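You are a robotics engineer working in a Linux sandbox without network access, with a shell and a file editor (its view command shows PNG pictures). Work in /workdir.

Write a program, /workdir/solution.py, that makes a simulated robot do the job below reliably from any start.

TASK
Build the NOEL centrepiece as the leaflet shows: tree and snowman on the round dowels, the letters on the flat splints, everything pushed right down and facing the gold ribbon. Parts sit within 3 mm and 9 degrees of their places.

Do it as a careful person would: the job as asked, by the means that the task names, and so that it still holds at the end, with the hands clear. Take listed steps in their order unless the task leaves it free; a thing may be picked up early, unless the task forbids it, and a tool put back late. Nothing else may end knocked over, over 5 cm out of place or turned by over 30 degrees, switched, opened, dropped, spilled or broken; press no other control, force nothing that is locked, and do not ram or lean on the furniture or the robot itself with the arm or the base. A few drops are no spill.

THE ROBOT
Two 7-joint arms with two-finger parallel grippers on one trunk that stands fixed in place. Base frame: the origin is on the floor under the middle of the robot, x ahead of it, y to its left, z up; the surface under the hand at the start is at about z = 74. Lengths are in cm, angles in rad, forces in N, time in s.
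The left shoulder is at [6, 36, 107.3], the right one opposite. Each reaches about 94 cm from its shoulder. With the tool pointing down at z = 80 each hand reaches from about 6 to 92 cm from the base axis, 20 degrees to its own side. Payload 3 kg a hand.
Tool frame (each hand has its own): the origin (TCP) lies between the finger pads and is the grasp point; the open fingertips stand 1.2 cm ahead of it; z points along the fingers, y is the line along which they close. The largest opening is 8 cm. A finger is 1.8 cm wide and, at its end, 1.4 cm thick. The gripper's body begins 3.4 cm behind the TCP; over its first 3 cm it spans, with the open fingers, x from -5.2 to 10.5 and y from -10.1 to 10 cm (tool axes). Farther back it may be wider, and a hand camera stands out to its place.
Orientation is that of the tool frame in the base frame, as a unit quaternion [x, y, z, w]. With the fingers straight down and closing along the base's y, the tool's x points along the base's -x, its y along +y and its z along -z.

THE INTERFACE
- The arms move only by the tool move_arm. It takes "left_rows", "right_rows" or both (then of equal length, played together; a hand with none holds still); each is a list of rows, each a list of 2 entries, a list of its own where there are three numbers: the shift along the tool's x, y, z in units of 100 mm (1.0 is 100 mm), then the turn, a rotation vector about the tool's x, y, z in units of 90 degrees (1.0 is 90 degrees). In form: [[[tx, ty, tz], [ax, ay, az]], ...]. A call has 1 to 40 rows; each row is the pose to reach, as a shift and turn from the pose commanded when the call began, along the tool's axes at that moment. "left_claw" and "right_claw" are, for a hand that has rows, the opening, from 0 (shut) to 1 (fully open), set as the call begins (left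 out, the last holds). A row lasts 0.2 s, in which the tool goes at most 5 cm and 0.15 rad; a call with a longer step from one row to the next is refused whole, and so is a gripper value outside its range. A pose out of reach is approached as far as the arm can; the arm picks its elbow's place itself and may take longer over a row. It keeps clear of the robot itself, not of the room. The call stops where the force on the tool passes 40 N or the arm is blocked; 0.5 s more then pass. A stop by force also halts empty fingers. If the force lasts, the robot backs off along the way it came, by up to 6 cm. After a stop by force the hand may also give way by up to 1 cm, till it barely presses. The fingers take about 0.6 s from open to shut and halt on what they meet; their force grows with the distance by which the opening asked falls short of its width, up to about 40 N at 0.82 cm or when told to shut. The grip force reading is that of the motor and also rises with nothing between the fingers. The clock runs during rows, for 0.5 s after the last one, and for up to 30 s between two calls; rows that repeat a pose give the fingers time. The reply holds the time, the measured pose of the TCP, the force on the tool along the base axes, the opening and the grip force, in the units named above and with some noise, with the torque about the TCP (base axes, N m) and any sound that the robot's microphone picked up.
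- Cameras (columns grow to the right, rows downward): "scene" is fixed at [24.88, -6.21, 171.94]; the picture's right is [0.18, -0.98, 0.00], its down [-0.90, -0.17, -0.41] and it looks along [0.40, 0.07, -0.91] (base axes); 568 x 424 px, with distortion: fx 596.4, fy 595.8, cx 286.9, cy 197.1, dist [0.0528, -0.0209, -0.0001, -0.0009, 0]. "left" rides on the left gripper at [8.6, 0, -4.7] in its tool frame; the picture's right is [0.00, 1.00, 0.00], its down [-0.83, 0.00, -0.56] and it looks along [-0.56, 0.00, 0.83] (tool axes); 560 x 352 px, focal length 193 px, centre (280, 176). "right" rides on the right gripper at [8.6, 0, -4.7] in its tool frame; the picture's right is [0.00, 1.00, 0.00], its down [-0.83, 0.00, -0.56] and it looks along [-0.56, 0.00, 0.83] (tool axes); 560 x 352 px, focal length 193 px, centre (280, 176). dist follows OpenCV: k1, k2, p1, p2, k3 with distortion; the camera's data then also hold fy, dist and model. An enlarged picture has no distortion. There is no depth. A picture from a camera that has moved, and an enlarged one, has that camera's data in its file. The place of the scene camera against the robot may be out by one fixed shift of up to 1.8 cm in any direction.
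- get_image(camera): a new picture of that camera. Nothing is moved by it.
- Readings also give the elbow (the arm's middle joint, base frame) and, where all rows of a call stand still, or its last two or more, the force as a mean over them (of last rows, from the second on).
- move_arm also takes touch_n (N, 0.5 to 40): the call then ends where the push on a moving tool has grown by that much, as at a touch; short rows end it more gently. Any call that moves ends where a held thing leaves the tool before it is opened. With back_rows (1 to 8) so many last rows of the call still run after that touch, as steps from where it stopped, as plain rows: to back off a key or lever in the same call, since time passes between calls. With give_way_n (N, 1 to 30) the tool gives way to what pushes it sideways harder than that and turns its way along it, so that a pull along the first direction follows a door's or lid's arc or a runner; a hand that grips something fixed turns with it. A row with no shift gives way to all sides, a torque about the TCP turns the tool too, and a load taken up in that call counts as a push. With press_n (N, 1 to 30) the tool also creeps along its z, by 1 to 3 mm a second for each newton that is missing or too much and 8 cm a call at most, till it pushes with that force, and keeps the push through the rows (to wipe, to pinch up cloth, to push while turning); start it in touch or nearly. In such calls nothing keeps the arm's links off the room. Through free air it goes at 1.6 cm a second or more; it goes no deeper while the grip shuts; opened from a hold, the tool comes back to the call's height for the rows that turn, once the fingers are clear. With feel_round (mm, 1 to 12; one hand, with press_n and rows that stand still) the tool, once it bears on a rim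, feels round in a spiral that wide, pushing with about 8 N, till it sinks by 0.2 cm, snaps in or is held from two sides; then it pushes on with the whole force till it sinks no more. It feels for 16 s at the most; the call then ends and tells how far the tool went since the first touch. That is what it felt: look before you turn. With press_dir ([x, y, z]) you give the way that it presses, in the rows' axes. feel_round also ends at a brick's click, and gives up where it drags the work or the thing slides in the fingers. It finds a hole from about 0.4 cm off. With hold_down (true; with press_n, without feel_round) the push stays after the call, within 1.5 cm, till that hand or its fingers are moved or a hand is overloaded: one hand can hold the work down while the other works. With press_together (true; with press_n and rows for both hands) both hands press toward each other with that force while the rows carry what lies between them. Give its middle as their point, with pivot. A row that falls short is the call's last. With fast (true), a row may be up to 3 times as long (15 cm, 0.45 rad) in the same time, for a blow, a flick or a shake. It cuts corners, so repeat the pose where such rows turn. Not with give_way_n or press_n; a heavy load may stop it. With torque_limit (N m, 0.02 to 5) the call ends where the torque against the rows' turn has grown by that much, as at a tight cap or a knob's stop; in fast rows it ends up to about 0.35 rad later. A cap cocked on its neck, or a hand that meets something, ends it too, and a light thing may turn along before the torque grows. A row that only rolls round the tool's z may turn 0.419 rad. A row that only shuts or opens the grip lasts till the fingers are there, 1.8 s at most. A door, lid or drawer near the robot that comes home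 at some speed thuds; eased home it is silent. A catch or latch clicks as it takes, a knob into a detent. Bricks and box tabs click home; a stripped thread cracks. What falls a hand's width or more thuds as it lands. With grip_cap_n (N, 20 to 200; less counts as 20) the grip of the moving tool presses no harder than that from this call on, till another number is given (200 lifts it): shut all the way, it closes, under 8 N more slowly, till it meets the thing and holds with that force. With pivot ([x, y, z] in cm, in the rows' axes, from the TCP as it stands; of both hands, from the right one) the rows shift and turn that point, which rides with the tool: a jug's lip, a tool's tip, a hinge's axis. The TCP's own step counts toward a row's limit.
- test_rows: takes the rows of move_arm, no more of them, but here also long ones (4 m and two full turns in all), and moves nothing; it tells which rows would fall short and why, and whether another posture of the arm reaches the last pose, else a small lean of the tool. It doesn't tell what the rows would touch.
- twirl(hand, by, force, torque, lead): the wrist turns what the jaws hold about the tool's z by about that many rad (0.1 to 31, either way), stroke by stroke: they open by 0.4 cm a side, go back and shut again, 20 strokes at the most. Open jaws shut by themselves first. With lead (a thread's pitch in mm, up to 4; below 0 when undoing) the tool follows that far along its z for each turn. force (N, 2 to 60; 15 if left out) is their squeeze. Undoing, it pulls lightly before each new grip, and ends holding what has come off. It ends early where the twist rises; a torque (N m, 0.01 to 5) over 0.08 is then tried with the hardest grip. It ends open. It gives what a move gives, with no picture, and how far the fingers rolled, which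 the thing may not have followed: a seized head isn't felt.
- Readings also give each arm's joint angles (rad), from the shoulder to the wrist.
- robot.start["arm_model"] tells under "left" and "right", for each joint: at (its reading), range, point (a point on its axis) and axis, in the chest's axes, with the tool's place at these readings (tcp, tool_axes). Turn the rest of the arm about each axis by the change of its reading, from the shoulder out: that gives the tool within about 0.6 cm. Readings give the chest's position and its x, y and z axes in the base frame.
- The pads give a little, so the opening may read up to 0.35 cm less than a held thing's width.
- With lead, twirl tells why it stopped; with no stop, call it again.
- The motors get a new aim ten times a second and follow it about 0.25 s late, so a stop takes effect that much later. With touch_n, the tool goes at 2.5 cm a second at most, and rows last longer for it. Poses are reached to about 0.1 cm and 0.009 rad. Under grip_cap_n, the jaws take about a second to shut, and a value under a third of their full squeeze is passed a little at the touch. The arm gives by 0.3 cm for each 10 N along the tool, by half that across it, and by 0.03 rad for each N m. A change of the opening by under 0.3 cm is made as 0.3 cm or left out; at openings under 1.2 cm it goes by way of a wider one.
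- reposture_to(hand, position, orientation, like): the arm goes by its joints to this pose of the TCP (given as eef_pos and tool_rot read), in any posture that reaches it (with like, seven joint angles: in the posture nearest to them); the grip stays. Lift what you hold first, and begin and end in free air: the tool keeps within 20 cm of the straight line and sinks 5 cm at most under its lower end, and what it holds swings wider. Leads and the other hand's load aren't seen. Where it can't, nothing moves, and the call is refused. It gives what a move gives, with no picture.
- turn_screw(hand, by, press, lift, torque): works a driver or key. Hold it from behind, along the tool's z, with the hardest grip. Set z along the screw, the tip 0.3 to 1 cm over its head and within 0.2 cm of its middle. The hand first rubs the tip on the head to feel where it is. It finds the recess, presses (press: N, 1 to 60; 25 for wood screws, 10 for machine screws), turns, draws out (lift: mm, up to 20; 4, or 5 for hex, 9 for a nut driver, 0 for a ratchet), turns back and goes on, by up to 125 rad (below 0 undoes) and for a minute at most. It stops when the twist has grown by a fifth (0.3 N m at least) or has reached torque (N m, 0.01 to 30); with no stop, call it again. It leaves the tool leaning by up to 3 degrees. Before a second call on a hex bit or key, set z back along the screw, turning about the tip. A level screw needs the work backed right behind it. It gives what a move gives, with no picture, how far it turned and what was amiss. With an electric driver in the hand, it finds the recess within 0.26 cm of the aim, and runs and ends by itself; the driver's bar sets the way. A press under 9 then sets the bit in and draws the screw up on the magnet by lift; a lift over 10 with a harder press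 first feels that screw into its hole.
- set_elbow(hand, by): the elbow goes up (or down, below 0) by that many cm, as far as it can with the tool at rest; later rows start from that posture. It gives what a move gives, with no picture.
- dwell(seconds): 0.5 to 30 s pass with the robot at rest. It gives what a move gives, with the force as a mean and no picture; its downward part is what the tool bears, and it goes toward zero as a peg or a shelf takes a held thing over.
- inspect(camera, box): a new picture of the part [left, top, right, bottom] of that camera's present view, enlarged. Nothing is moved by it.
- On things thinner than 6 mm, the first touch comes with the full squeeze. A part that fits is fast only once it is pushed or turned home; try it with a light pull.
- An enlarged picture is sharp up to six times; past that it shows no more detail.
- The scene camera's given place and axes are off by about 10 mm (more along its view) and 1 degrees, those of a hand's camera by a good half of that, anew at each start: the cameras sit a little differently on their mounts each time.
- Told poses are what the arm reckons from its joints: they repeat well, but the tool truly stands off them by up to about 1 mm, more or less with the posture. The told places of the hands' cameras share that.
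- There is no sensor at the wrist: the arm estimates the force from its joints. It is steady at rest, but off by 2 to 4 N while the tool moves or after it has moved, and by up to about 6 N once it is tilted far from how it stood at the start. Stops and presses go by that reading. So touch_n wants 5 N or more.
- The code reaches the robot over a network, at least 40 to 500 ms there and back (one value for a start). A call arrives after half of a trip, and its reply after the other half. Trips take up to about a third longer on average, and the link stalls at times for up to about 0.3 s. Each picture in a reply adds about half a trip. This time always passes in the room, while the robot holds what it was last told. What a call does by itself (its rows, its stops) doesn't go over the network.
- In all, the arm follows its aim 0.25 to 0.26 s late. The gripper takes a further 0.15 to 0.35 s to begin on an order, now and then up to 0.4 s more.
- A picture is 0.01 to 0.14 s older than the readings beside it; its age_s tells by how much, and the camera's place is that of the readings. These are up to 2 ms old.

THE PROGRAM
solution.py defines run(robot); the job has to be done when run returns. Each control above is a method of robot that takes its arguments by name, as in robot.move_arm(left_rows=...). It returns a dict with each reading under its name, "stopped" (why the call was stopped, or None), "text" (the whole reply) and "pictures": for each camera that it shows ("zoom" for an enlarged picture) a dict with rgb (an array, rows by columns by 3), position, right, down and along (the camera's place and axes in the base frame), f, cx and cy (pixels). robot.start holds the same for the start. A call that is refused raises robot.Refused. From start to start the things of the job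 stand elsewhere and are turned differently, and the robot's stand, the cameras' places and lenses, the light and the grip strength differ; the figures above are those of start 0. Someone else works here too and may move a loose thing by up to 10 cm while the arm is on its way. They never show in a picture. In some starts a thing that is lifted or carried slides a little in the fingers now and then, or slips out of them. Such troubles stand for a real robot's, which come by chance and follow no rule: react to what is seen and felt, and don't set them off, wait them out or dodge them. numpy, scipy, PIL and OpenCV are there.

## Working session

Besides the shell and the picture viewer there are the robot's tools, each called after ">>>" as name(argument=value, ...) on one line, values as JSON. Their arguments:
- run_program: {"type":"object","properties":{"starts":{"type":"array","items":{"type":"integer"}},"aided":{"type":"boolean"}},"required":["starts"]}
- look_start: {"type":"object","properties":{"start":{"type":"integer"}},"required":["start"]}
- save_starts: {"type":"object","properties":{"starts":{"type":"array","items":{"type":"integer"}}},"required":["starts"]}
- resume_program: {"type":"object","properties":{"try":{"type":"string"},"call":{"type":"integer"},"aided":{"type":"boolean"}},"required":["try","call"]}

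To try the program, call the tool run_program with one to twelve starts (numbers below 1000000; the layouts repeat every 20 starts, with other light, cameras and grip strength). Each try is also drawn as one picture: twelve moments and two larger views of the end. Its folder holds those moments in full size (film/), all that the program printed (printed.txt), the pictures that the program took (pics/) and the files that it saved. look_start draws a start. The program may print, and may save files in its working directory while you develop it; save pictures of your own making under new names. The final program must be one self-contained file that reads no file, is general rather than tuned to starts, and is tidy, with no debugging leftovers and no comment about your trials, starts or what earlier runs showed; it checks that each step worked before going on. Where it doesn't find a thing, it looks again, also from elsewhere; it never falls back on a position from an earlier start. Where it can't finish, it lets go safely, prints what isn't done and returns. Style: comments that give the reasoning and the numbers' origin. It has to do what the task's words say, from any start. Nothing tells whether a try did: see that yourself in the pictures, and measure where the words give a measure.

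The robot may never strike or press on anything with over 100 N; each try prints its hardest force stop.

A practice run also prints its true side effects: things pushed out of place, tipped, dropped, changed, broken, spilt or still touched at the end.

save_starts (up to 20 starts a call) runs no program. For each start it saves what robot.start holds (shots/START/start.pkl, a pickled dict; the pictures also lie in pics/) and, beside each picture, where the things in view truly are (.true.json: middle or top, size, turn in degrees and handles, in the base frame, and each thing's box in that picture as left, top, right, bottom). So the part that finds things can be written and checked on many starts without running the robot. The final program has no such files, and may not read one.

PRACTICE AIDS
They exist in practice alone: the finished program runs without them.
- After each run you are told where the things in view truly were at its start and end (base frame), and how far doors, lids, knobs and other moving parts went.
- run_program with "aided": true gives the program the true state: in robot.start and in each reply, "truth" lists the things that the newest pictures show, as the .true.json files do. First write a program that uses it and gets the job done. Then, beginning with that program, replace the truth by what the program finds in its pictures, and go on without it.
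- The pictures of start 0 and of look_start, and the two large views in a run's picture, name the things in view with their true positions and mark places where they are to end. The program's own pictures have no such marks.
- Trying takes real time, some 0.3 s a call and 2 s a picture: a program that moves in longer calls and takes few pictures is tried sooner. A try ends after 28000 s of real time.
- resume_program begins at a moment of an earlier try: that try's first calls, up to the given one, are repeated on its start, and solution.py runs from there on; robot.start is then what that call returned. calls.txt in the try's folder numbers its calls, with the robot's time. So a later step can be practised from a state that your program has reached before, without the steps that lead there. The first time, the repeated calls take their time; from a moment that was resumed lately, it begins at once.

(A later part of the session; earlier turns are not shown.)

```bash
cd /workdir/dev; cat src/d_arm.py src/d_hand.py
```

```text
# ---------------------------------------------------------------- the arms

DOWN = np.diag([-1.0, 1.0, -1.0])  # fingers straight down, closing along the base's y
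# A hand camera in its tool frame, from the robot's data. Columns: right, down, along.
MOUNT = pose((8.58, 0, -4.63), np.array([[0, 1, 0], [-0.8268, 0, -0.5625], [-0.5625, 0, 0.8268]]).T)
CAMERA_F, CAMERA_SIZE = 193.4, (560, 352)
FULL_OPENING, MOST_ROWS = 8.0, 40
UNTWISTED = [0, -0.8, 0, 2.65, 0, 1.3, 0]  # joint angles with the hand pointing down near the shoulder

Load = namedtuple("Load", "part grip pose")  # what a hand holds, how, and its pose in the tool frame


class Mishap(Exception):
    """A step did not go as planned."""


def tool_pose(place, yaw=0.0, lean=(0, 0, 0)):
    """The tool pointing down, turned by yaw about the vertical, then leaned by a rotation vector."""
    return pose(place, turn(lean) @ turn(EZ * yaw) @ DOWN)


def yaw_and_lean(tool):
    lean = swing(-EZ, tool[:3, 2])
    flat = turn(-lean) @ tool[:3, :3] @ DOWN
    return np.arctan2(flat[1, 0], flat[0, 0]), lean


class Arm:
    """One arm with its camera. Rows are relative to the commanded pose, which no reading
    gives, so that pose is tracked here as the aim."""

    def __init__(self, robot, name, both):
        self.robot, self.name, self.both = robot, name, both
        self.side = 1 if name == "left" else -1
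        self.shoulder = np.array([6.0, 36.0 * self.side, 107.3])
        self.mount, self.gains = MOUNT, np.ones(3)  # the camera's true mount and white, once calibrated
        self.trim = np.eye(4)  # from the TCP's reading to the TCP that goes with the camera's told place
        self.load = None
        self.read(robot.start)
        self.aim = self.measured

    def read(self, reply):
        axes = Rotation.from_quat(reply[self.name + "_tool_rot"]).as_matrix()
        self.measured = pose(reply[self.name + "_eef_pos"], axes) @ self.trim
        self.joints = np.array(reply[self.name + "_joint angles"])
        self.force = np.array(reply[self.name + "_contact_force"])
        self.width, self.squeeze = reply[self.name + "_gripper_width"], reply[self.name + "_grasp_force"]

    def wrist_yaw(self, tool):
        """The tool's yaw, unwrapped to what the last joint can reach, and the margin to that
        joint's stops. The joint reads about the yaw less the bearing from the shoulder, and
        runs from -3.65 to 2.08 rad (mirrored in the two arms)."""
        away = tool[:3, 3] - self.shoulder
        middle = np.arctan2(away[1], away[0]) - self.side * 0.785
        off = wrap(yaw_and_lean(tool)[0] - middle)
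        return middle + off, 2.86 - abs(off)

    def stretch(self, tool):
        """How far the wrist is from the shoulder. By the arm's model it lies 21 cm behind the TCP
        and 8.8 cm off the tool's axis, on the arm's side."""
        away = apply(tool, EZ * -21) - self.shoulder
        return np.hypot(away @ tool[:3, 2], np.linalg.norm(np.cross(away, tool[:3, 2])) - 8.8)

    def strain(self, tool):
        """A cost for leaning the tool and for nearing a joint's stop. The elbow is straight at a stretch
        of 72 cm and shut at 21; there the arm swings into a posture that reaches less."""
        margin, lean, stretch = self.wrist_yaw(tool)[1], np.arccos(np.clip(-tool[2, 2], -1, 1)), self.stretch(tool)
        if margin < 0.1 or lean > 1.1 or not 23 < stretch < 70:
            return np.inf
        return (2 * max(0.5 - margin, 0) - 0.02 * margin + 0.1 * max(stretch - 60, 28 - stretch, 0) + 0.01 * stretch
                + 1.5 * lean ** 2)

    def between(self, start, goals, step=4.0, turn_step=0.13):
        """Poses on straight lines from start through the goals, turning the way round that the wrist allows."""
        poses = []
        for a, b in zip([start, *goals], goals):
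            ends = np.array([(*p[:3, 3], self.wrist_yaw(p)[0], *yaw_and_lean(p)[1]) for p in (a, b)])
            change = ends[1] - ends[0]
            angle = abs(change[3]) + np.linalg.norm(change[4:])
            count = int(np.ceil(max(np.linalg.norm(change[:3]) / step, angle / turn_step, 1e-6)))
            poses += [tool_pose(v[:3], v[3], v[4:]) for v in np.linspace(*ends, count + 1)[1:]]
        return poses

    def rows(self, poses):
        rows, turned = [], np.zeros(3)
        for step in (self.trim @ inverse(self.aim) @ p @ inverse(self.trim) for p in poses):
            # Past half a turn, the rotation vector has to run on rather than flip.
            short = rotvec_of(step)
            turned = min((short, short - 2 * np.pi * unit(short)), key=lambda v: np.linalg.norm(v - turned))
            rows.append([list(step[:3, 3] / 10), list(turned / (np.pi / 2))])
        return {self.name + "_rows": rows}

    def reaches(self, *goals):
        """Whether the arm can follow straight lines through the goals."""
        if min(map(self.stretch, self.between(self.aim, goals, 3, 0.3))) < min(22.5, self.stretch(self.aim)):
            return False
        try:
            return "fall short" not in self.robot.test_rows(**self.rows(self.between(self.aim, goals, 20, 0.7)))["text"]
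        except self.robot.Refused:
            return False

    def twisted(self):
        """Where the upper arm passes the vertical, the joints at its two ends may wind up against each other."""
        return abs(self.joints[2]) > 0.8

    def untwist(self, goal):
        """Goes to a pose in free air by the joints, with the elbow up."""
        told = goal @ inverse(self.trim)
        try:
            reply = self.robot.reposture_to(hand=self.name, position=list(told[:3, 3]), like=UNTWISTED,
                                            orientation=list(Rotation.from_matrix(told[:3, :3]).as_quat()))
        except self.robot.Refused:
            return
        for arm in self.both:
            arm.read(reply)
            arm.aim = arm.measured

    def play(self, poses, **options):
        """One call through the poses. Returns why it stopped, or None."""
        try:
            reply = self.robot.move_arm(**self.rows(poses), **options)
        except self.robot.Refused as refusal:
            raise Mishap(f"a move was refused ({refusal})")
        for arm in self.both:
            arm.read(reply)
            # After a stop, and at rest in free air, the commanded pose is the measured one.
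            if reply["stopped"] or gap(poses[0], poses[-1])[0] > 2 and "touch_n" not in options:
                arm.aim = arm.measured
            elif arm is self:
                arm.aim = poses[-1]
        distance, angle = gap(poses[-1], self.measured)
        return reply["stopped"] or ("the arm fell short" if distance > 1 or angle > 0.05 else None)

    def attempt(self, *goals, step=4.0, opening=None, **options):
        """Moves along straight lines through the goals. Returns why it stopped, or None."""
        if opening is not None:
            options[self.name + "_claw"] = float(opening / FULL_OPENING)
        poses = [*self.between(self.aim, goals, step), goals[-1]]  # the repeat lets it settle
        alarms = 0
        while poses:
            why = self.play(poses[:MOST_ROWS], **options)
            if not why:
                poses = poses[MOST_ROWS:]
            elif "left the tool" in why and alarms < 3 and (not self.load or self.holds()):
                # Foam that settles in the jaws is reported as lost, too: go on from here.
                nearest = np.argmin([np.dot(gap(self.aim, p), (1, 10)) for p in poses[:MOST_ROWS]])
                poses, alarms = self.between(self.aim, [*poses[nearest + 1:], poses[-1]], step), alarms + 1
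            else:
                return why
        return None

    def move(self, *goals, **options):
        why = self.attempt(*goals, **options)
        if why:
            raise Mishap(why)

    def wait(self):
        self.read(self.robot.dwell(seconds=0.5))

    def claw(self, opening, cap=200, rest=2):
        """Sets the fingers, which start up to 0.75 s late and take up to 1 s. Returns whether they
        came to rest for that many half seconds: on foam they overshoot and may hunt."""
        self.play([self.aim] * 4, **{self.name + "_claw": float(opening / FULL_OPENING)}, grip_cap_n=cap)
        widths = [self.width]
        for _ in range(3 * rest):
            self.wait()
            widths.append(self.width)
            if len(widths) > rest and np.ptp(widths[-rest - 1:]) < 0.08:
                return True
        return False

    def close(self, opening):
        """Closes to an opening, or shut with the least force. Returns whether the grip will last:
        fingers that rest wider than asked start to hunt later on, and lose what they hold."""
        if not opening:
            return self.claw(0, cap=20)
        return self.claw(opening, rest=5) and -0.3 < self.width - opening < 0.05

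    def holds(self):
        """Whether the fingers press on something. Empty, they read under 0.3 N unless they are shut."""
        for _ in range(3):
            if self.squeeze > 0.6 and self.width > 0.08:
                return True
            self.wait()
        return False

    def view(self, reply, camera):
        """The view in a reply. Hand and eye have to agree, so the readings are trimmed to it."""
        view = View(reply["pictures"][camera], self)
        change = inverse(self.measured) @ view.tool
        self.trim, self.aim, self.measured = squared(self.trim @ change), squared(self.aim @ change), view.tool
        return view

    def picture(self, points=None):
        """A picture, enlarged to the given points if there are any."""
        if points is None:
            return self.view(self.robot.get_image(camera=self.name), self.name)
        seen = apply(inverse(self.measured @ self.mount), points)
        size = np.array(CAMERA_SIZE, float)
        pixels = np.clip(CAMERA_F * seen[:, :2] / np.maximum(seen[:, 2:], 1) + size / 2, 0, size)
        low, high = pixels.min(0), pixels.max(0)
        half = size / 2 * np.clip(((high - low) / size).max(), 1 / 6, 1)  # sharp up to six times
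        middle = np.clip((low + high) / 2, half, size - half)
        window = [int(round(v)) for v in (*(middle - half), *(middle + half))]
        return self.view(self.robot.inspect(camera=self.name, box=window), "zoom")

    def panorama(self):
        """The camera's whole view at twice the size, from its four quarters."""
        width, height = CAMERA_SIZE[0] // 2, CAMERA_SIZE[1] // 2
        quarters = [self.robot.inspect(camera=self.name, box=[x, y, x + width, y + height])["pictures"]["zoom"]
                    for y in (0, height) for x in (0, width)]
        return View({**quarters[0], "rgb": stitch([quarter["rgb"] for quarter in quarters])}, self)
# ---------------------------------------------------------------- room for the hand

# One finger in the tool frame, its pad's face on y = 0: the tip, then the shank that flares out behind.
FINGER = Shape([("white", box((-0.92, -0.03, -0.9), (0.92, 1.48, 1.2))),
                ("white", np.vstack([box((-0.95, 0.6, -0.9), (0.95, 1.48, -0.89)),
                                     box((-1.1, 1.6, -3.6), (1.1, 2.8, -2.3))]))], spacing=0.15)
PAD_MIDDLE = 0.3  # ahead of the TCP
# The rest of the hand as it shows in the other hand's camera, grown by 2 mm: the palm's front and
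# back, the box beside it, the camera's stalk, the camera and the wrist.
HAND_SKIN = np.vstack([Convex(corners).skin(spacing) for corners, spacing in (
    (box((-2.5, -10.4, -6), (2.5, 10.4, -3.2)), 0.5), (box((-3.2, -10.4, -11), (3.2, 10.4, -5.8)), 0.7),
    (box((-5.4, -1.8, -8.2), (-2.5, 1.8, -4.4)), 0.5), (box((2, -0.9, -9.2), (8, 0.9, -4.8)), 0.5),
    (box((7.1, -2, -8.2), (11.5, 2, -3.4)), 0.5), (lathe([(5.7, -10.8), (7, -28)], 16), 1.0))])


def in_the_way(view, shape):
    """What the hand puts between its camera and a shape: its fingers and what they hold."""
    things = [(FINGER, pose(EY * side * view.opening / 2, turn(EZ * np.pi * (side < 0)))) for side in (1, -1)]
    if view.load and view.load.part.shape is not shape:
        things.append((view.load.part.shape, view.load.pose))
    return [(thing, view.tool @ where) for thing, where in things]


def hand_points(*openings):
    """Points all over the hand, with the fingers at each of the openings."""
    return np.vstack([HAND_SKIN] + [(FINGER.skin + EY * opening / 2) * (1, side, 1)
                                    for side in (1, -1) for opening in openings])


class Relief:
    """How high things stand over each cell of the table. The hand always comes and leaves straight
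    down and up, so what is clear of this relief is clear on the way, too."""
    CELL, CORNER, SIZE = 0.125, np.array([10.0, -70.0]), np.array([880, 1120])

    def __init__(self, things, floor):
        heights = np.full(self.SIZE, floor, np.float32)
        for shape, placed in things:
            for piece in shape.pieces:
                corners = self.cells(apply(placed, piece.corners))
                window = tuple(map(slice, corners.min(0), corners.max(0) + 1))
                places = np.moveaxis(np.mgrid[window], 0, -1) * self.CELL + self.CORNER - placed[:2, 3]
                normals = piece.normals @ placed[:3, :3].T
                slopes = np.where(np.abs(normals[:, 2]) < 1e-6, 1e-6, normals[:, 2])
                levels = placed[2, 3] - (places @ normals[:, :2].T + piece.offsets) / slopes
                top, bottom = levels[..., slopes > 0].min(-1), levels[..., slopes < 0].max(-1)
                heights[window] = np.maximum(heights[window], np.where(top > bottom, top, floor))
        self.grown = {0: heights}

    def cells(self, points):
        return np.clip(np.rint((points[..., :2] - self.CORNER) / self.CELL).astype(int), 0, self.SIZE - 1)

    def heights(self, points, berth=0):
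        """The height of the highest thing within a berth of each point, seen from above."""
        if berth not in self.grown:
            size = 2 * round(berth / self.CELL) + 1
            self.grown[berth] = cv2.dilate(self.grown[0], cv2.getStructuringElement(cv2.MORPH_ELLIPSE, (size, size)))
        return self.grown[berth][tuple(self.cells(points).T)]

    def rise(self, points, berth):
        """How far points have to be raised to be clear by a berth; below 0 if they are clear."""
        return (self.heights(points, berth) - points[:, 2]).max()
```

```bash
cd /workdir/dev; cat src/e_bench.py
```

```text
# ---------------------------------------------------------------- what is on the table

UPRIGHT = [np.eye(3)]
LEANING = UPRIGHT + turns_about_z(turn(EX * 0.42), 8)  # a flat part may lie across the board's edge
ALL_ROUND = np.arange(24) * np.pi / 12
ACROSS, ALONG = (np.pi / 2, -np.pi / 2), (0, np.pi)  # closing on a part's front and back, or on its sides
PITCHES = np.radians((0, 12, -12, 24, -24, 36, -36, 48, -48, 58, -58))
HOLE_DEPTH = 2.1

Grip = namedtuple("Grip", "tool width shut cost")  # the tool's pose in the part's frame


def grips(point, bearings, width, squash=None, cost=0.0, facing=0.0, pitches=PITCHES, short=0.0):
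    """Ways to close across a width with the pads' middle at a point of a part, or so far short of it.
    Foam is squashed by so much; without a squash the jaws shut with their least force. Facing
    is the cost of a camera that can't see the part's front."""
    found = []
    for bearing, pitch in itertools.product(bearings, pitches):
        axes = turn(EZ * bearing) @ turn(EY * pitch) @ DOWN
        found.append(Grip(pose(point - (PAD_MIDDLE + short) * axes[:, 2], axes), width, width - squash if squash else 0,
                          cost + facing * (1 - np.cos(bearing)) / 2))
    return found


def any_way(point, bearings, width, squash=None, cost=0.0, short=0.0):
    """Grips from all round their closing line, for a part that has fallen."""
    return grips(point, bearings, width, squash, cost, pitches=ALL_ROUND, short=short)


class Thing:
    """Something to be found in the pictures. Its pose is None as long as that is unknown."""

    def __init__(self, name, shape, stances):
        self.name, self.shape, self.stances = name, shape, stances
        self.pose = self.last_place = None
        self.mirages = []  # places where it seemed to be, until a closer look

    def place(self):
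        """Where its middle is, or was last."""
        return self.last_place if self.pose is None else apply(self.pose, self.shape.middle)

    def lose(self):
        self.last_place, self.pose = self.place(), None


class Part(Thing):
    """A piece of the kit. Its seat is in the plinth's frame, on a peg or in a hole. It fits in
    that many turns (symmetry), and may be let go that far over its seat to slide down (slide).
    Its grips serve to seat it, its spare grips only to take it up and pass it on."""

    def __init__(self, name, shape, stances, symmetry, holds, spares, seat, peg=None, slide=0.0, foam=True):
        super().__init__(name, shape, stances)
        self.symmetry, self.grips, self.spares, self.seat = symmetry, holds, spares, np.asarray(seat, float)
        self.peg, self.slide, self.foam = peg, slide, foam
        self.height, self.ball = shape.corners[:, 2].max(), shape.paint == "white"
        # How far it travels from its first touch of the peg or the hole to its seat.
        self.depth = peg.seat[2] + peg.height - self.seat[2] if peg else HOLE_DEPTH
        self.done = self.moved = False
        self.origin = None  # where it last stood
        self.tries = self.misses = 0

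    def turns(self, placed):
        """The poses that look the same as this one."""
        return [pose(placed[:3, 3], placed[:3, :3] @ axes) for axes in turns_about_z(np.eye(3), self.symmetry)]

    def fallen(self):
        return tilt_of(self.pose) > 0.6


def tier(name, shape, level, dowel):
    # The pads have to reach the rim, which is only 0.7 high. A deep squash squeezes big round
    # parts out sideways, so these get about 3 N. The palm meets the dowel before the lower tiers
    # are down: once they are 1.5 cm on, they slide the rest.
    width = 2 * shape.corners[:, 0].max()
    squash = min(0.18 * width, 0.8) if width > 3 else None
    holds = grips(EZ * 1.2, ALL_ROUND, width, squash) + grips(EZ * 1.45, ALL_ROUND, width, squash, 0.5)
    spares = any_way(EZ * 0.1, ALL_ROUND, width, squash or 0.5)
    return Part(name, shape, LEANING, 24, holds, spares, HOLES[0] + EZ * level, dowel, slide=7.3 - level)


def letter(name, shape, symmetry, splint, tops, sides):
    """A letter is seated by its faces near one of its tops. By its sides (middle, height, width) it holds
    only with a squash that shortens its slot too much, unless they are close together."""
    holds = [grip for u in tops for z in (5.3, 5.8) for grip in grips((0, -u, z), ACROSS, 2.0, 0.25, 0.2 * abs(u) + z - 5.3)]
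    spares = [grip for y, z in np.unique(shape.core[:, 1:].round(), axis=0) if z < 3
              for grip in any_way((0, y, z), ACROSS, 2.0, 0.25)]
    for u, z, width in sides:
        holds += grips((0, -u, z), ALONG, width, 0.22, 0.6) if width < 3 else []
        spares += any_way((0, -u, z), ALONG, width, 0.85 if width > 3 else 0.22, 0.3, short=0.3)
    stances = turns_about_z(np.eye(3), 30 // symmetry, 2 * np.pi / symmetry)
    return Part(name, shape, stances, symmetry, holds, spares, splint.seat + EZ * HOLE_DEPTH, splint)


def stick(name, shape, symmetry, holds, width, heights, hole, slide):
    """Where it lies, the fingertips stop over it and feel the rest of their way down."""
    spares = [grip for z in heights for grip in grips(EZ * z, ALONG, width, pitches=ACROSS, short=1.05)]
    return Part(name, shape, [], symmetry, holds, spares, hole - EZ * HOLE_DEPTH, slide=slide, foam=False)


def kit():
    """The parts in the leaflet's order. Among the splints and the letters that is free: the palm
    has no room beside the snowman, so the splint and the letter there are held by their sides,
    which needs an empty rack for the one and no neighbour for the other."""
    dowels = [stick(f"the {name}'s dowel", DOWEL, 24, grips(EZ * 8.8, ALL_ROUND, 0.6), 0.6, (3.5, 5, 2), hole, 0.5)
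              for name, hole in zip(("tree", "snowman"), HOLES)]
    splint_holds = grips(EZ * 3.0, ACROSS, 0.3) + grips(EZ * 3.0, ALONG, 0.8, cost=0.8)
    n, o, e, l = (stick(f"the {name}'s splint", SPLINT, 2, splint_holds, 0.8, (0.4,), hole, 0.6)
                  for name, hole in zip("NOEL", HOLES[2:]))
    tiers = [tier(f"the {size} tier", shape, 2 * k, dowels[0])
             for k, (size, shape) in enumerate(zip(("largest", "large", "small", "smallest"), TIERS))]
    star = Part("the star", STAR, turns_about_z(np.eye(3), 12, np.pi), 2,
                [grip for y, z in ((0, 3.2), (0, 3.7), (0.7, 3.4), (-0.7, 3.4))
                 for grip in grips((0, y, z), ACROSS, 1.0, cost=abs(y) + z - 3.2)],
                any_way(EZ * 0.7, ALONG, 2.24, short=0.35) + any_way(EZ * 0.2, ACROSS, 2.0, cost=0.3),
                HOLES[0] + EZ * 8, dowels[0], foam=False)
    body, head = (Part(name, shape, UPRIGHT, 1, grips(EZ * height, bearings, width, 1.0, facing=0.8),
                       any_way(EZ * height, bearings, width, 1.0), HOLES[1] + EZ * level, dowels[1], slide=slide)
                  for name, shape, height, width, bearings, level, slide in (
                      ("the body", BODY, 2.25, 5.0, ALL_ROUND, 0, 4.0),
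                      ("the head", HEAD, 1.75, 3.9, ALL_ROUND[abs(np.sin(ALL_ROUND)) < 0.72], 4.5, 0.5)))  # clear of the nose
    hat = Part("the hat", HAT, LEANING, 24,
               grips(EZ * 1.4, ALL_ROUND, 2.22) + grips(EZ * 1.7, ALL_ROUND, 2.22, cost=0.3),
               any_way(EZ * -0.25, ALL_ROUND, 3.4, 0.7) + any_way(EZ * 1.6, ALL_ROUND, 2.22, cost=0.2),
               HOLES[1] + EZ * 8, dowels[1])
    return [*dowels, *tiers, star, body, head, hat, o, n, e, l,
            letter("the N", LETTER_N, 1, n, (0, 3.6), ((1.8, 5.0, 5.1), (1.8, 1.5, 5.1))),
            letter("the L", LETTER_L, 1, l, (-1.4,), ((-1.4, 5.2, 1.6), (0, 0.75, 4.4), (-1.4, 2.6, 1.6))),
            letter("the O", LETTER_O, 2, o, (0, -0.8, 0.8), ((0, 4.0, 5.1), (0, 2.2, 5.1))),
            letter("the E", LETTER_E, 1, e, (0, -1.35, 1.35), ((0, 5.3, 4.5), (0, 0.75, 4.5)))]


def overlap(a, b):
    """Whether two (shape, pose) pairs claim the same room."""
    (one, here), (other, there) = a, b
    if np.linalg.norm(apply(here, one.middle) - apply(there, other.middle)) > one.radius + other.radius:
        return False
    return other.holds(apply(inverse(there) @ here, one.core)) or one.holds(apply(inverse(here) @ there, other.core))


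class Bench:
    """Where everything stands, as last seen."""
    CELL = 0.3
    SURE = 0.45  # a shape is there if this share of its edges shows; chance gives up to about a third

    def __init__(self, plinth):
        self.frame = pose(plinth[:3, 3], turn(EZ * yaw_of(plinth)))
        self.parts = kit()
        self.leaflet = Thing("the leaflet", LEAFLET, [turn(EZ * yaw) for yaw in np.radians(np.arange(-21, 22, 1.5))])
        stances = turns_about_z(np.eye(3), 18, np.pi)
        # Each rack with what it holds and where.
        self.racks = [(Thing("the dowels' rack", DOWEL_RACK, stances), DOWEL, (1.92, -1.92)),
                      (Thing("the splints' rack", SPLINT_RACK, stances), SPLINT, (-3.9, -1.3, 1.3, 3.9))]
        self.things = [self.leaflet, *(rack for rack, _, _ in self.racks), *self.parts]

    def solids(self, *but):
        """The shape and pose of all that is known."""
        return [(BOARD, self.frame), (PLINTH, self.frame)] + [
            (thing.shape, thing.pose) for thing in self.things if thing.pose is not None and thing not in but]

    def relief(self, *but):
        return Relief(self.solids(*but), self.frame[2, 3] + TABLE_TOP)

    def cells(self, low, high, cell):
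        """Points on the table, the board and the plinth, in a rectangle of the plinth's frame."""
        grid = np.mgrid[low[0]:high[0]:cell, low[1]:high[1]:cell].reshape(2, -1).T
        off_board, off_plinth = np.max(np.abs(grid - (3, 0)) - (15, 38), 1), np.max(np.abs(grid) - (6.2, 12.8), 1)
        levels = ((TABLE_TOP, off_board > -1), (BOARD_TOP, (off_board < 1) & (off_plinth > 0)), (0, off_plinth < 1))
        return apply(self.frame, np.vstack([np.insert(grid[where], 2, z, 1) for z, where in levels]))

    def seat(self, part):
        return self.frame @ pose(part.seat)

    def loose_near(self, part, distance):
        """The parts near one that stand free on the table."""
        return [other for other in self.parts if other.stances and not other.done and other is not part
                and other.pose is not None and np.linalg.norm(other.place() - part.place()) < distance]

    def threaded(self, part):
        """Whether a part is on its peg or in its hole."""
        x, y, z = apply(inverse(self.frame), part.pose[:3, 3]) - part.seat
        return np.hypot(x, y) < 0.7 and -0.5 < z < part.depth - 0.2 and tilt_of(part.pose) < 0.35

    def fit(self, thing, guess, views, **options):
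        return fit(thing.shape, guess, views, self.solids(thing, self.leaflet)[1:], **options)

    def rests(self, shape, placed, relief):
        """Whether a shape lies on what is under it, with its weight between the points that bear."""
        points = apply(placed, shape.skin)
        gaps = points[:, 2] - relief.heights(points, 0.125)
        bearing = points[gaps < max(gaps.min(), -0.2) + 0.25] - points.mean(0)
        return gaps.min() < 0.5 and (bearing @ lathe([(1, 0)], 12).T).max(0).min() > -0.15

    def guesses(self, thing, cells, views):
        """Rough poses, in batches from the likely to the unlikely. A part that has gone from where it was
        may have fallen on any side, or against something, and seldom lands far off."""
        shape, standing = thing.shape, search(thing.shape, thing.stances, cells, views)
        if thing not in self.parts or thing.last_place is None or thing.ball:
            yield standing
            return
        near = np.linalg.norm((cells - thing.last_place)[:, :2], axis=1) < 18
        lying = stances_on(resting_sides(shape), shape, thing.symmetry)
        yield standing + search(shape, lying, cells[near], views)
        yield search(shape, stances_on(spiral(80), shape, thing.symmetry), cells[near], views)
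        yield search(shape, lying, cells[~near], views)

    def candidates(self, thing, cells, views):
        """Scored poses for a thing that clash with nothing known."""
        shape, relief, found = thing.shape, self.relief(), []
        for batch in self.guesses(thing, cells, views):
            for guess in batch:
                chosen = best_views(views, apply(guess, shape.middle))
                placed, score, seen = self.fit(thing, guess, chosen, spread=(0.5, 0.5, 0.5, 0.2, 0.2, 0.2))
                score -= 0.15 * (not self.rests(shape, placed, relief))
                if (score > self.SURE and seen > 3 * shape.radius
                        and not any(overlap((shape, placed), solid) for solid in self.solids())
                        and not any(np.linalg.norm(apply(placed, shape.middle) - place) < 1 for place in thing.mirages)):
                    found.append((score, thing, placed))
            if any(entry[0] > 1.6 * self.SURE for entry in found):
                break
        return sorted(found, key=lambda entry: -entry[0])[:6]

    def find_leaflet(self, views):
        cells = self.cells((24, -20), (44, 20), 0.5)
        fits = [fit(LEAFLET, guess, views, reaches=(1, 0.6, 0.3, 0.2), spread=(1, 1, 0.1, 0.005, 0.005, 0.05))
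                for guess in search(LEAFLET, self.leaflet.stances, cells, views, tile=40)]
        placed, score, _ = max(fits, key=lambda entry: entry[1], default=(None, 0, 0))
        if score > self.SURE:
            self.leaflet.pose = placed

    def find_in_racks(self, views):
        for rack, shape, places in self.racks:
            sticks = [part for part in self.parts if part.shape is shape]
            for guess in (rack.pose @ pose((0, y, 0)) for y in places if rack.pose is not None):
                missing = next((part for part in sticks if part.pose is None), None)
                if missing and not any(part.pose is not None and overlap((shape, guess), (shape, part.pose)) for part in sticks):
                    placed, score, _ = self.fit(missing, guess, best_views(views, apply(guess, shape.middle)),
                                                spread=(0.1, 0.1, 0.1, 0.04, 0.04, 0.05), pivot=np.zeros(3))
                    if score > self.SURE:
                        missing.pose = placed

    def find_on_seats(self, views):
        """A part that was lost sight of may be on its seat after all."""
        for part in self.parts:
            if part.pose is None and part.last_place is not None and (not part.peg or part.peg.done):
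                chosen = best_views(views, apply(self.seat(part), part.shape.middle))
                fits = [self.fit(part, shifted(self.seat(part), EZ * z), chosen, spread=(0.2, 0.2, 0.3, 0.05, 0.05, 0.15))
                        for z in np.arange(0, part.depth, 0.5)]
                placed, score, seen = max(fits, key=lambda entry: entry[1])
                if score > 1.3 * self.SURE and seen > 3 * part.shape.radius:
                    part.pose = self.refined(part, placed, chosen)[0]

    def find(self, views):
        """Looks for all that is missing. A small letter or tier also fits on a bigger one, so things of
        one paint are shared out among their candidates together."""
        if self.leaflet.pose is None:
            self.find_leaflet(views)
        # Whatever moved one thing may have moved others.
        for thing in self.things[1:]:
            if thing.pose is not None and thing.stances and not getattr(thing, "done", False):
                self.refit(thing, best_views(views, thing.place()), False)
        self.find_on_seats(views)
        self.find_in_racks(views)
        missing = [thing for thing in self.things[1:] if thing.pose is None and (thing.stances or thing.last_place is not None)]
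        ground = self.cells((-18, -50), (32, 50), self.CELL)
        for paint in dict.fromkeys(thing.shape.paint for thing in missing):
            cells = painted_cells(paint, ground, views, self.CELL, self.solids())
            options = [self.candidates(thing, cells, views) for thing in missing if thing.shape.paint == paint]
            shares = ([entry for entry in share if entry] for share in itertools.product(*([*o, None] for o in options)))
            for share in sorted(shares, key=lambda share: -sum(entry[0] for entry in share)):
                if not any(overlap((a.shape, here), (b.shape, there))
                           for (_, a, here), (_, b, there) in itertools.combinations(share, 2)):
                    for _, thing, placed in share:
                        thing.pose = placed
                    break
        for thing in (thing for thing in missing if thing.pose is not None):
            thing.pose = self.settled(thing, self.refined(thing, thing.pose, best_views(views, thing.place()))[0])
        self.find_in_racks(views)

    def refined(self, thing, placed, views):
        """A pose that is nearly right, fitted closely, and its score."""
        if thing.shape.paint in ("white", "red"):
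            placed = best_turn(thing.shape, placed, views, self.solids(thing))
        return self.fit(thing, placed, views, reaches=(0.25, 0.15, 0.1), spread=(0.2, 0.2, 0.2, 0.1, 0.1, 0.1), slack=0.03)[:2]

    @staticmethod
    def settled(thing, placed):
        """A thing that seems to lean by under 7 degrees stands upright. A round one that doesn't
        is taken to have its y axis level, as its grips are laid out from there."""
        axes, up = placed[:3, :3], placed[:3, 2]
        if tilt_of(placed) < 0.12:
            axes = turn(EZ * yaw_of(placed))
        elif getattr(thing, "symmetry", 1) > 2:
            level = unit(np.cross(EZ, up + 1e-6 * EX))
            axes = np.c_[np.cross(level, up), level, up]
        return squared(pose(apply(placed, thing.shape.middle), axes) @ pose(-thing.shape.middle))

    def refit(self, thing, views, close=True):
        """Fits a thing where it last stood. Returns whether it is there; one that is hidden is taken to be."""
        placed, score, seen = self.fit(thing, thing.pose, views, spread=(0.3, 0.3, 0.07, 0.03, 0.03, 0.1), slack=0.02)
        if seen > 2 * thing.shape.radius:
            if score < 0.75 * self.SURE:
                thing.lose()
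            elif close or gap(placed, thing.pose)[0] > 0.3:
                thing.pose = placed
        return thing.pose is not None

    def faults(self, part, placed):
        """What is wrong with a part's pose, by the task's 3 mm and 9 degrees less what a fit may be out."""
        off = apply(inverse(self.frame), apply(placed, part.shape.middle)) - part.seat - part.shape.middle
        turned = min(abs(wrap(yaw_of(p) - yaw_of(self.frame))) for p in part.turns(placed)) if part.symmetry < 3 else 0
        return [text for text, wrong in (("not pushed down", abs(off[2]) > 0.3), ("off its place", np.hypot(*off[:2]) > 0.45),
                                         ("turned", turned > 0.11), ("leaning", tilt_of(placed) > 0.14)) if wrong]
```

```bash
cd /workdir/dev; cat src/f_plan.py
```

```text
# ---------------------------------------------------------------- choosing a grip

# Start and goal are the part's poses. The hand opens to `opening`, and lets go `rise` over the goal.
Plan = namedtuple("Plan", "cost arm part grip opening start goal rise")
TOUCH, GAP = 0.25, 0.18  # the hand keeps at least this far from things: sideways, and over them
LET_GO = 0.3  # how far each finger opens past a part to let it go


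def crowding(relief, points):
    """A cost for coming close to things."""
    return sum(cost for berth, cost in ((0.5, 1.0), (0.75, 0.4), (1.25, 0.2)) if relief.rise(points, berth) > 0)


class Planner:
    """Weighs the ways to take one part from one pose to another."""

    def __init__(self, bench, arms, part, *without):
        self.bench, self.arms, self.part = bench, arms, part
        self.around = bench.relief(part, *without)
        self.hands, self.releases = {}, {}

    def hand(self, tool, *openings):
        if openings not in self.hands:
            self.hands[openings] = hand_points(*openings)
        return apply(tool, self.hands[openings])

    def grasps(self, start):
        """(cost, grip, opening) for each grip that has room with the part at a pose."""
        itself = Relief([(self.part.shape, start)], 0)
        for grip in self.part.grips:
            options = []
            for room, cost in ((0.7, 0), (0.4, 0.5)):
                opening = min(grip.width + 2 * room, FULL_OPENING)
                points = self.hand(start @ grip.tool, opening)
                closed = self.hand(start @ grip.tool, grip.width)
                if max(self.around.rise(points, TOUCH), self.around.rise(closed, 0), itself.rise(points, 0)) < -GAP:
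                    options.append((grip.cost + cost + crowding(self.around, points), grip, opening))
            if options:
                yield min(options, key=lambda option: option[0])

    def release(self, tool, grip, slide):
        """The cost of letting go with the tool at a pose, how far it has to stay above it, and each arm's strain."""
        key = (np.round(tool, 2) + 0.0).tobytes(), grip.width, slide
        if key not in self.releases:
            points = self.hand(tool, grip.width, grip.width + 2 * LET_GO)
            rise = max(self.around.rise(points, TOUCH) + GAP, 0)
            cost = 0.1 * rise + crowding(self.around, points + EZ * (rise + GAP)) if rise <= slide else np.inf
            self.releases[key] = cost, rise, [arm.strain(shifted(tool, EZ * rise)) for arm in self.arms]
        return self.releases[key]

    def plans(self, start, goals, slide=0.0):
        """The ways from a pose to any of the goals, the best first."""
        found = []
        for cost, grip, opening in self.grasps(start):
            for k, arm in enumerate(self.arms):
                taking = cost + arm.strain(start @ grip.tool)
                for goal in goals if taking < np.inf else ():
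                    leaving, rise, strains = self.release(goal @ grip.tool, grip, slide)
                    if leaving + strains[k] < np.inf:
                        found.append(Plan(taking + leaving + strains[k], arm, self.part, grip, opening, start, goal, rise))
        return sorted(found, key=lambda plan: plan.cost)

    def to_seat(self, start):
        return self.plans(start, self.part.turns(self.bench.seat(self.part)), self.part.slide)

    def free_spots(self, count=4):
        """Points on the board with the most room round them, near ones first, 5 cm apart or more."""
        bench = self.bench
        cells = apply(bench.frame, np.mgrid[-8:15:1.0, -34:35:1.0, BOARD_TOP:0:9].reshape(3, -1).T)
        vacant = np.uint8(self.around.grown[0] < cells[0, 2] + 0.1)
        room = cv2.distanceTransform(vacant, cv2.DIST_L2, 5)[tuple(self.around.cells(cells).T)] * Relief.CELL
        merit = np.minimum(room, 7) - 0.1 * np.linalg.norm(cells - self.part.place(), axis=1)
        spots = []
        for k in np.argsort(-merit):
            if room[k] > 4 and len(spots) < count and all(np.linalg.norm(cells[k] - spot) >= 5 for spot in spots):
                spots.append(cells[k])
        return spots

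    def stood_on(self, spot):
        """The part standing on a spot, in eight turns."""
        return [pose(spot - axes @ (self.part.shape.middle * (1, 1, 0)), axes) for axes in turns_about_z(np.eye(3), 8)]
```

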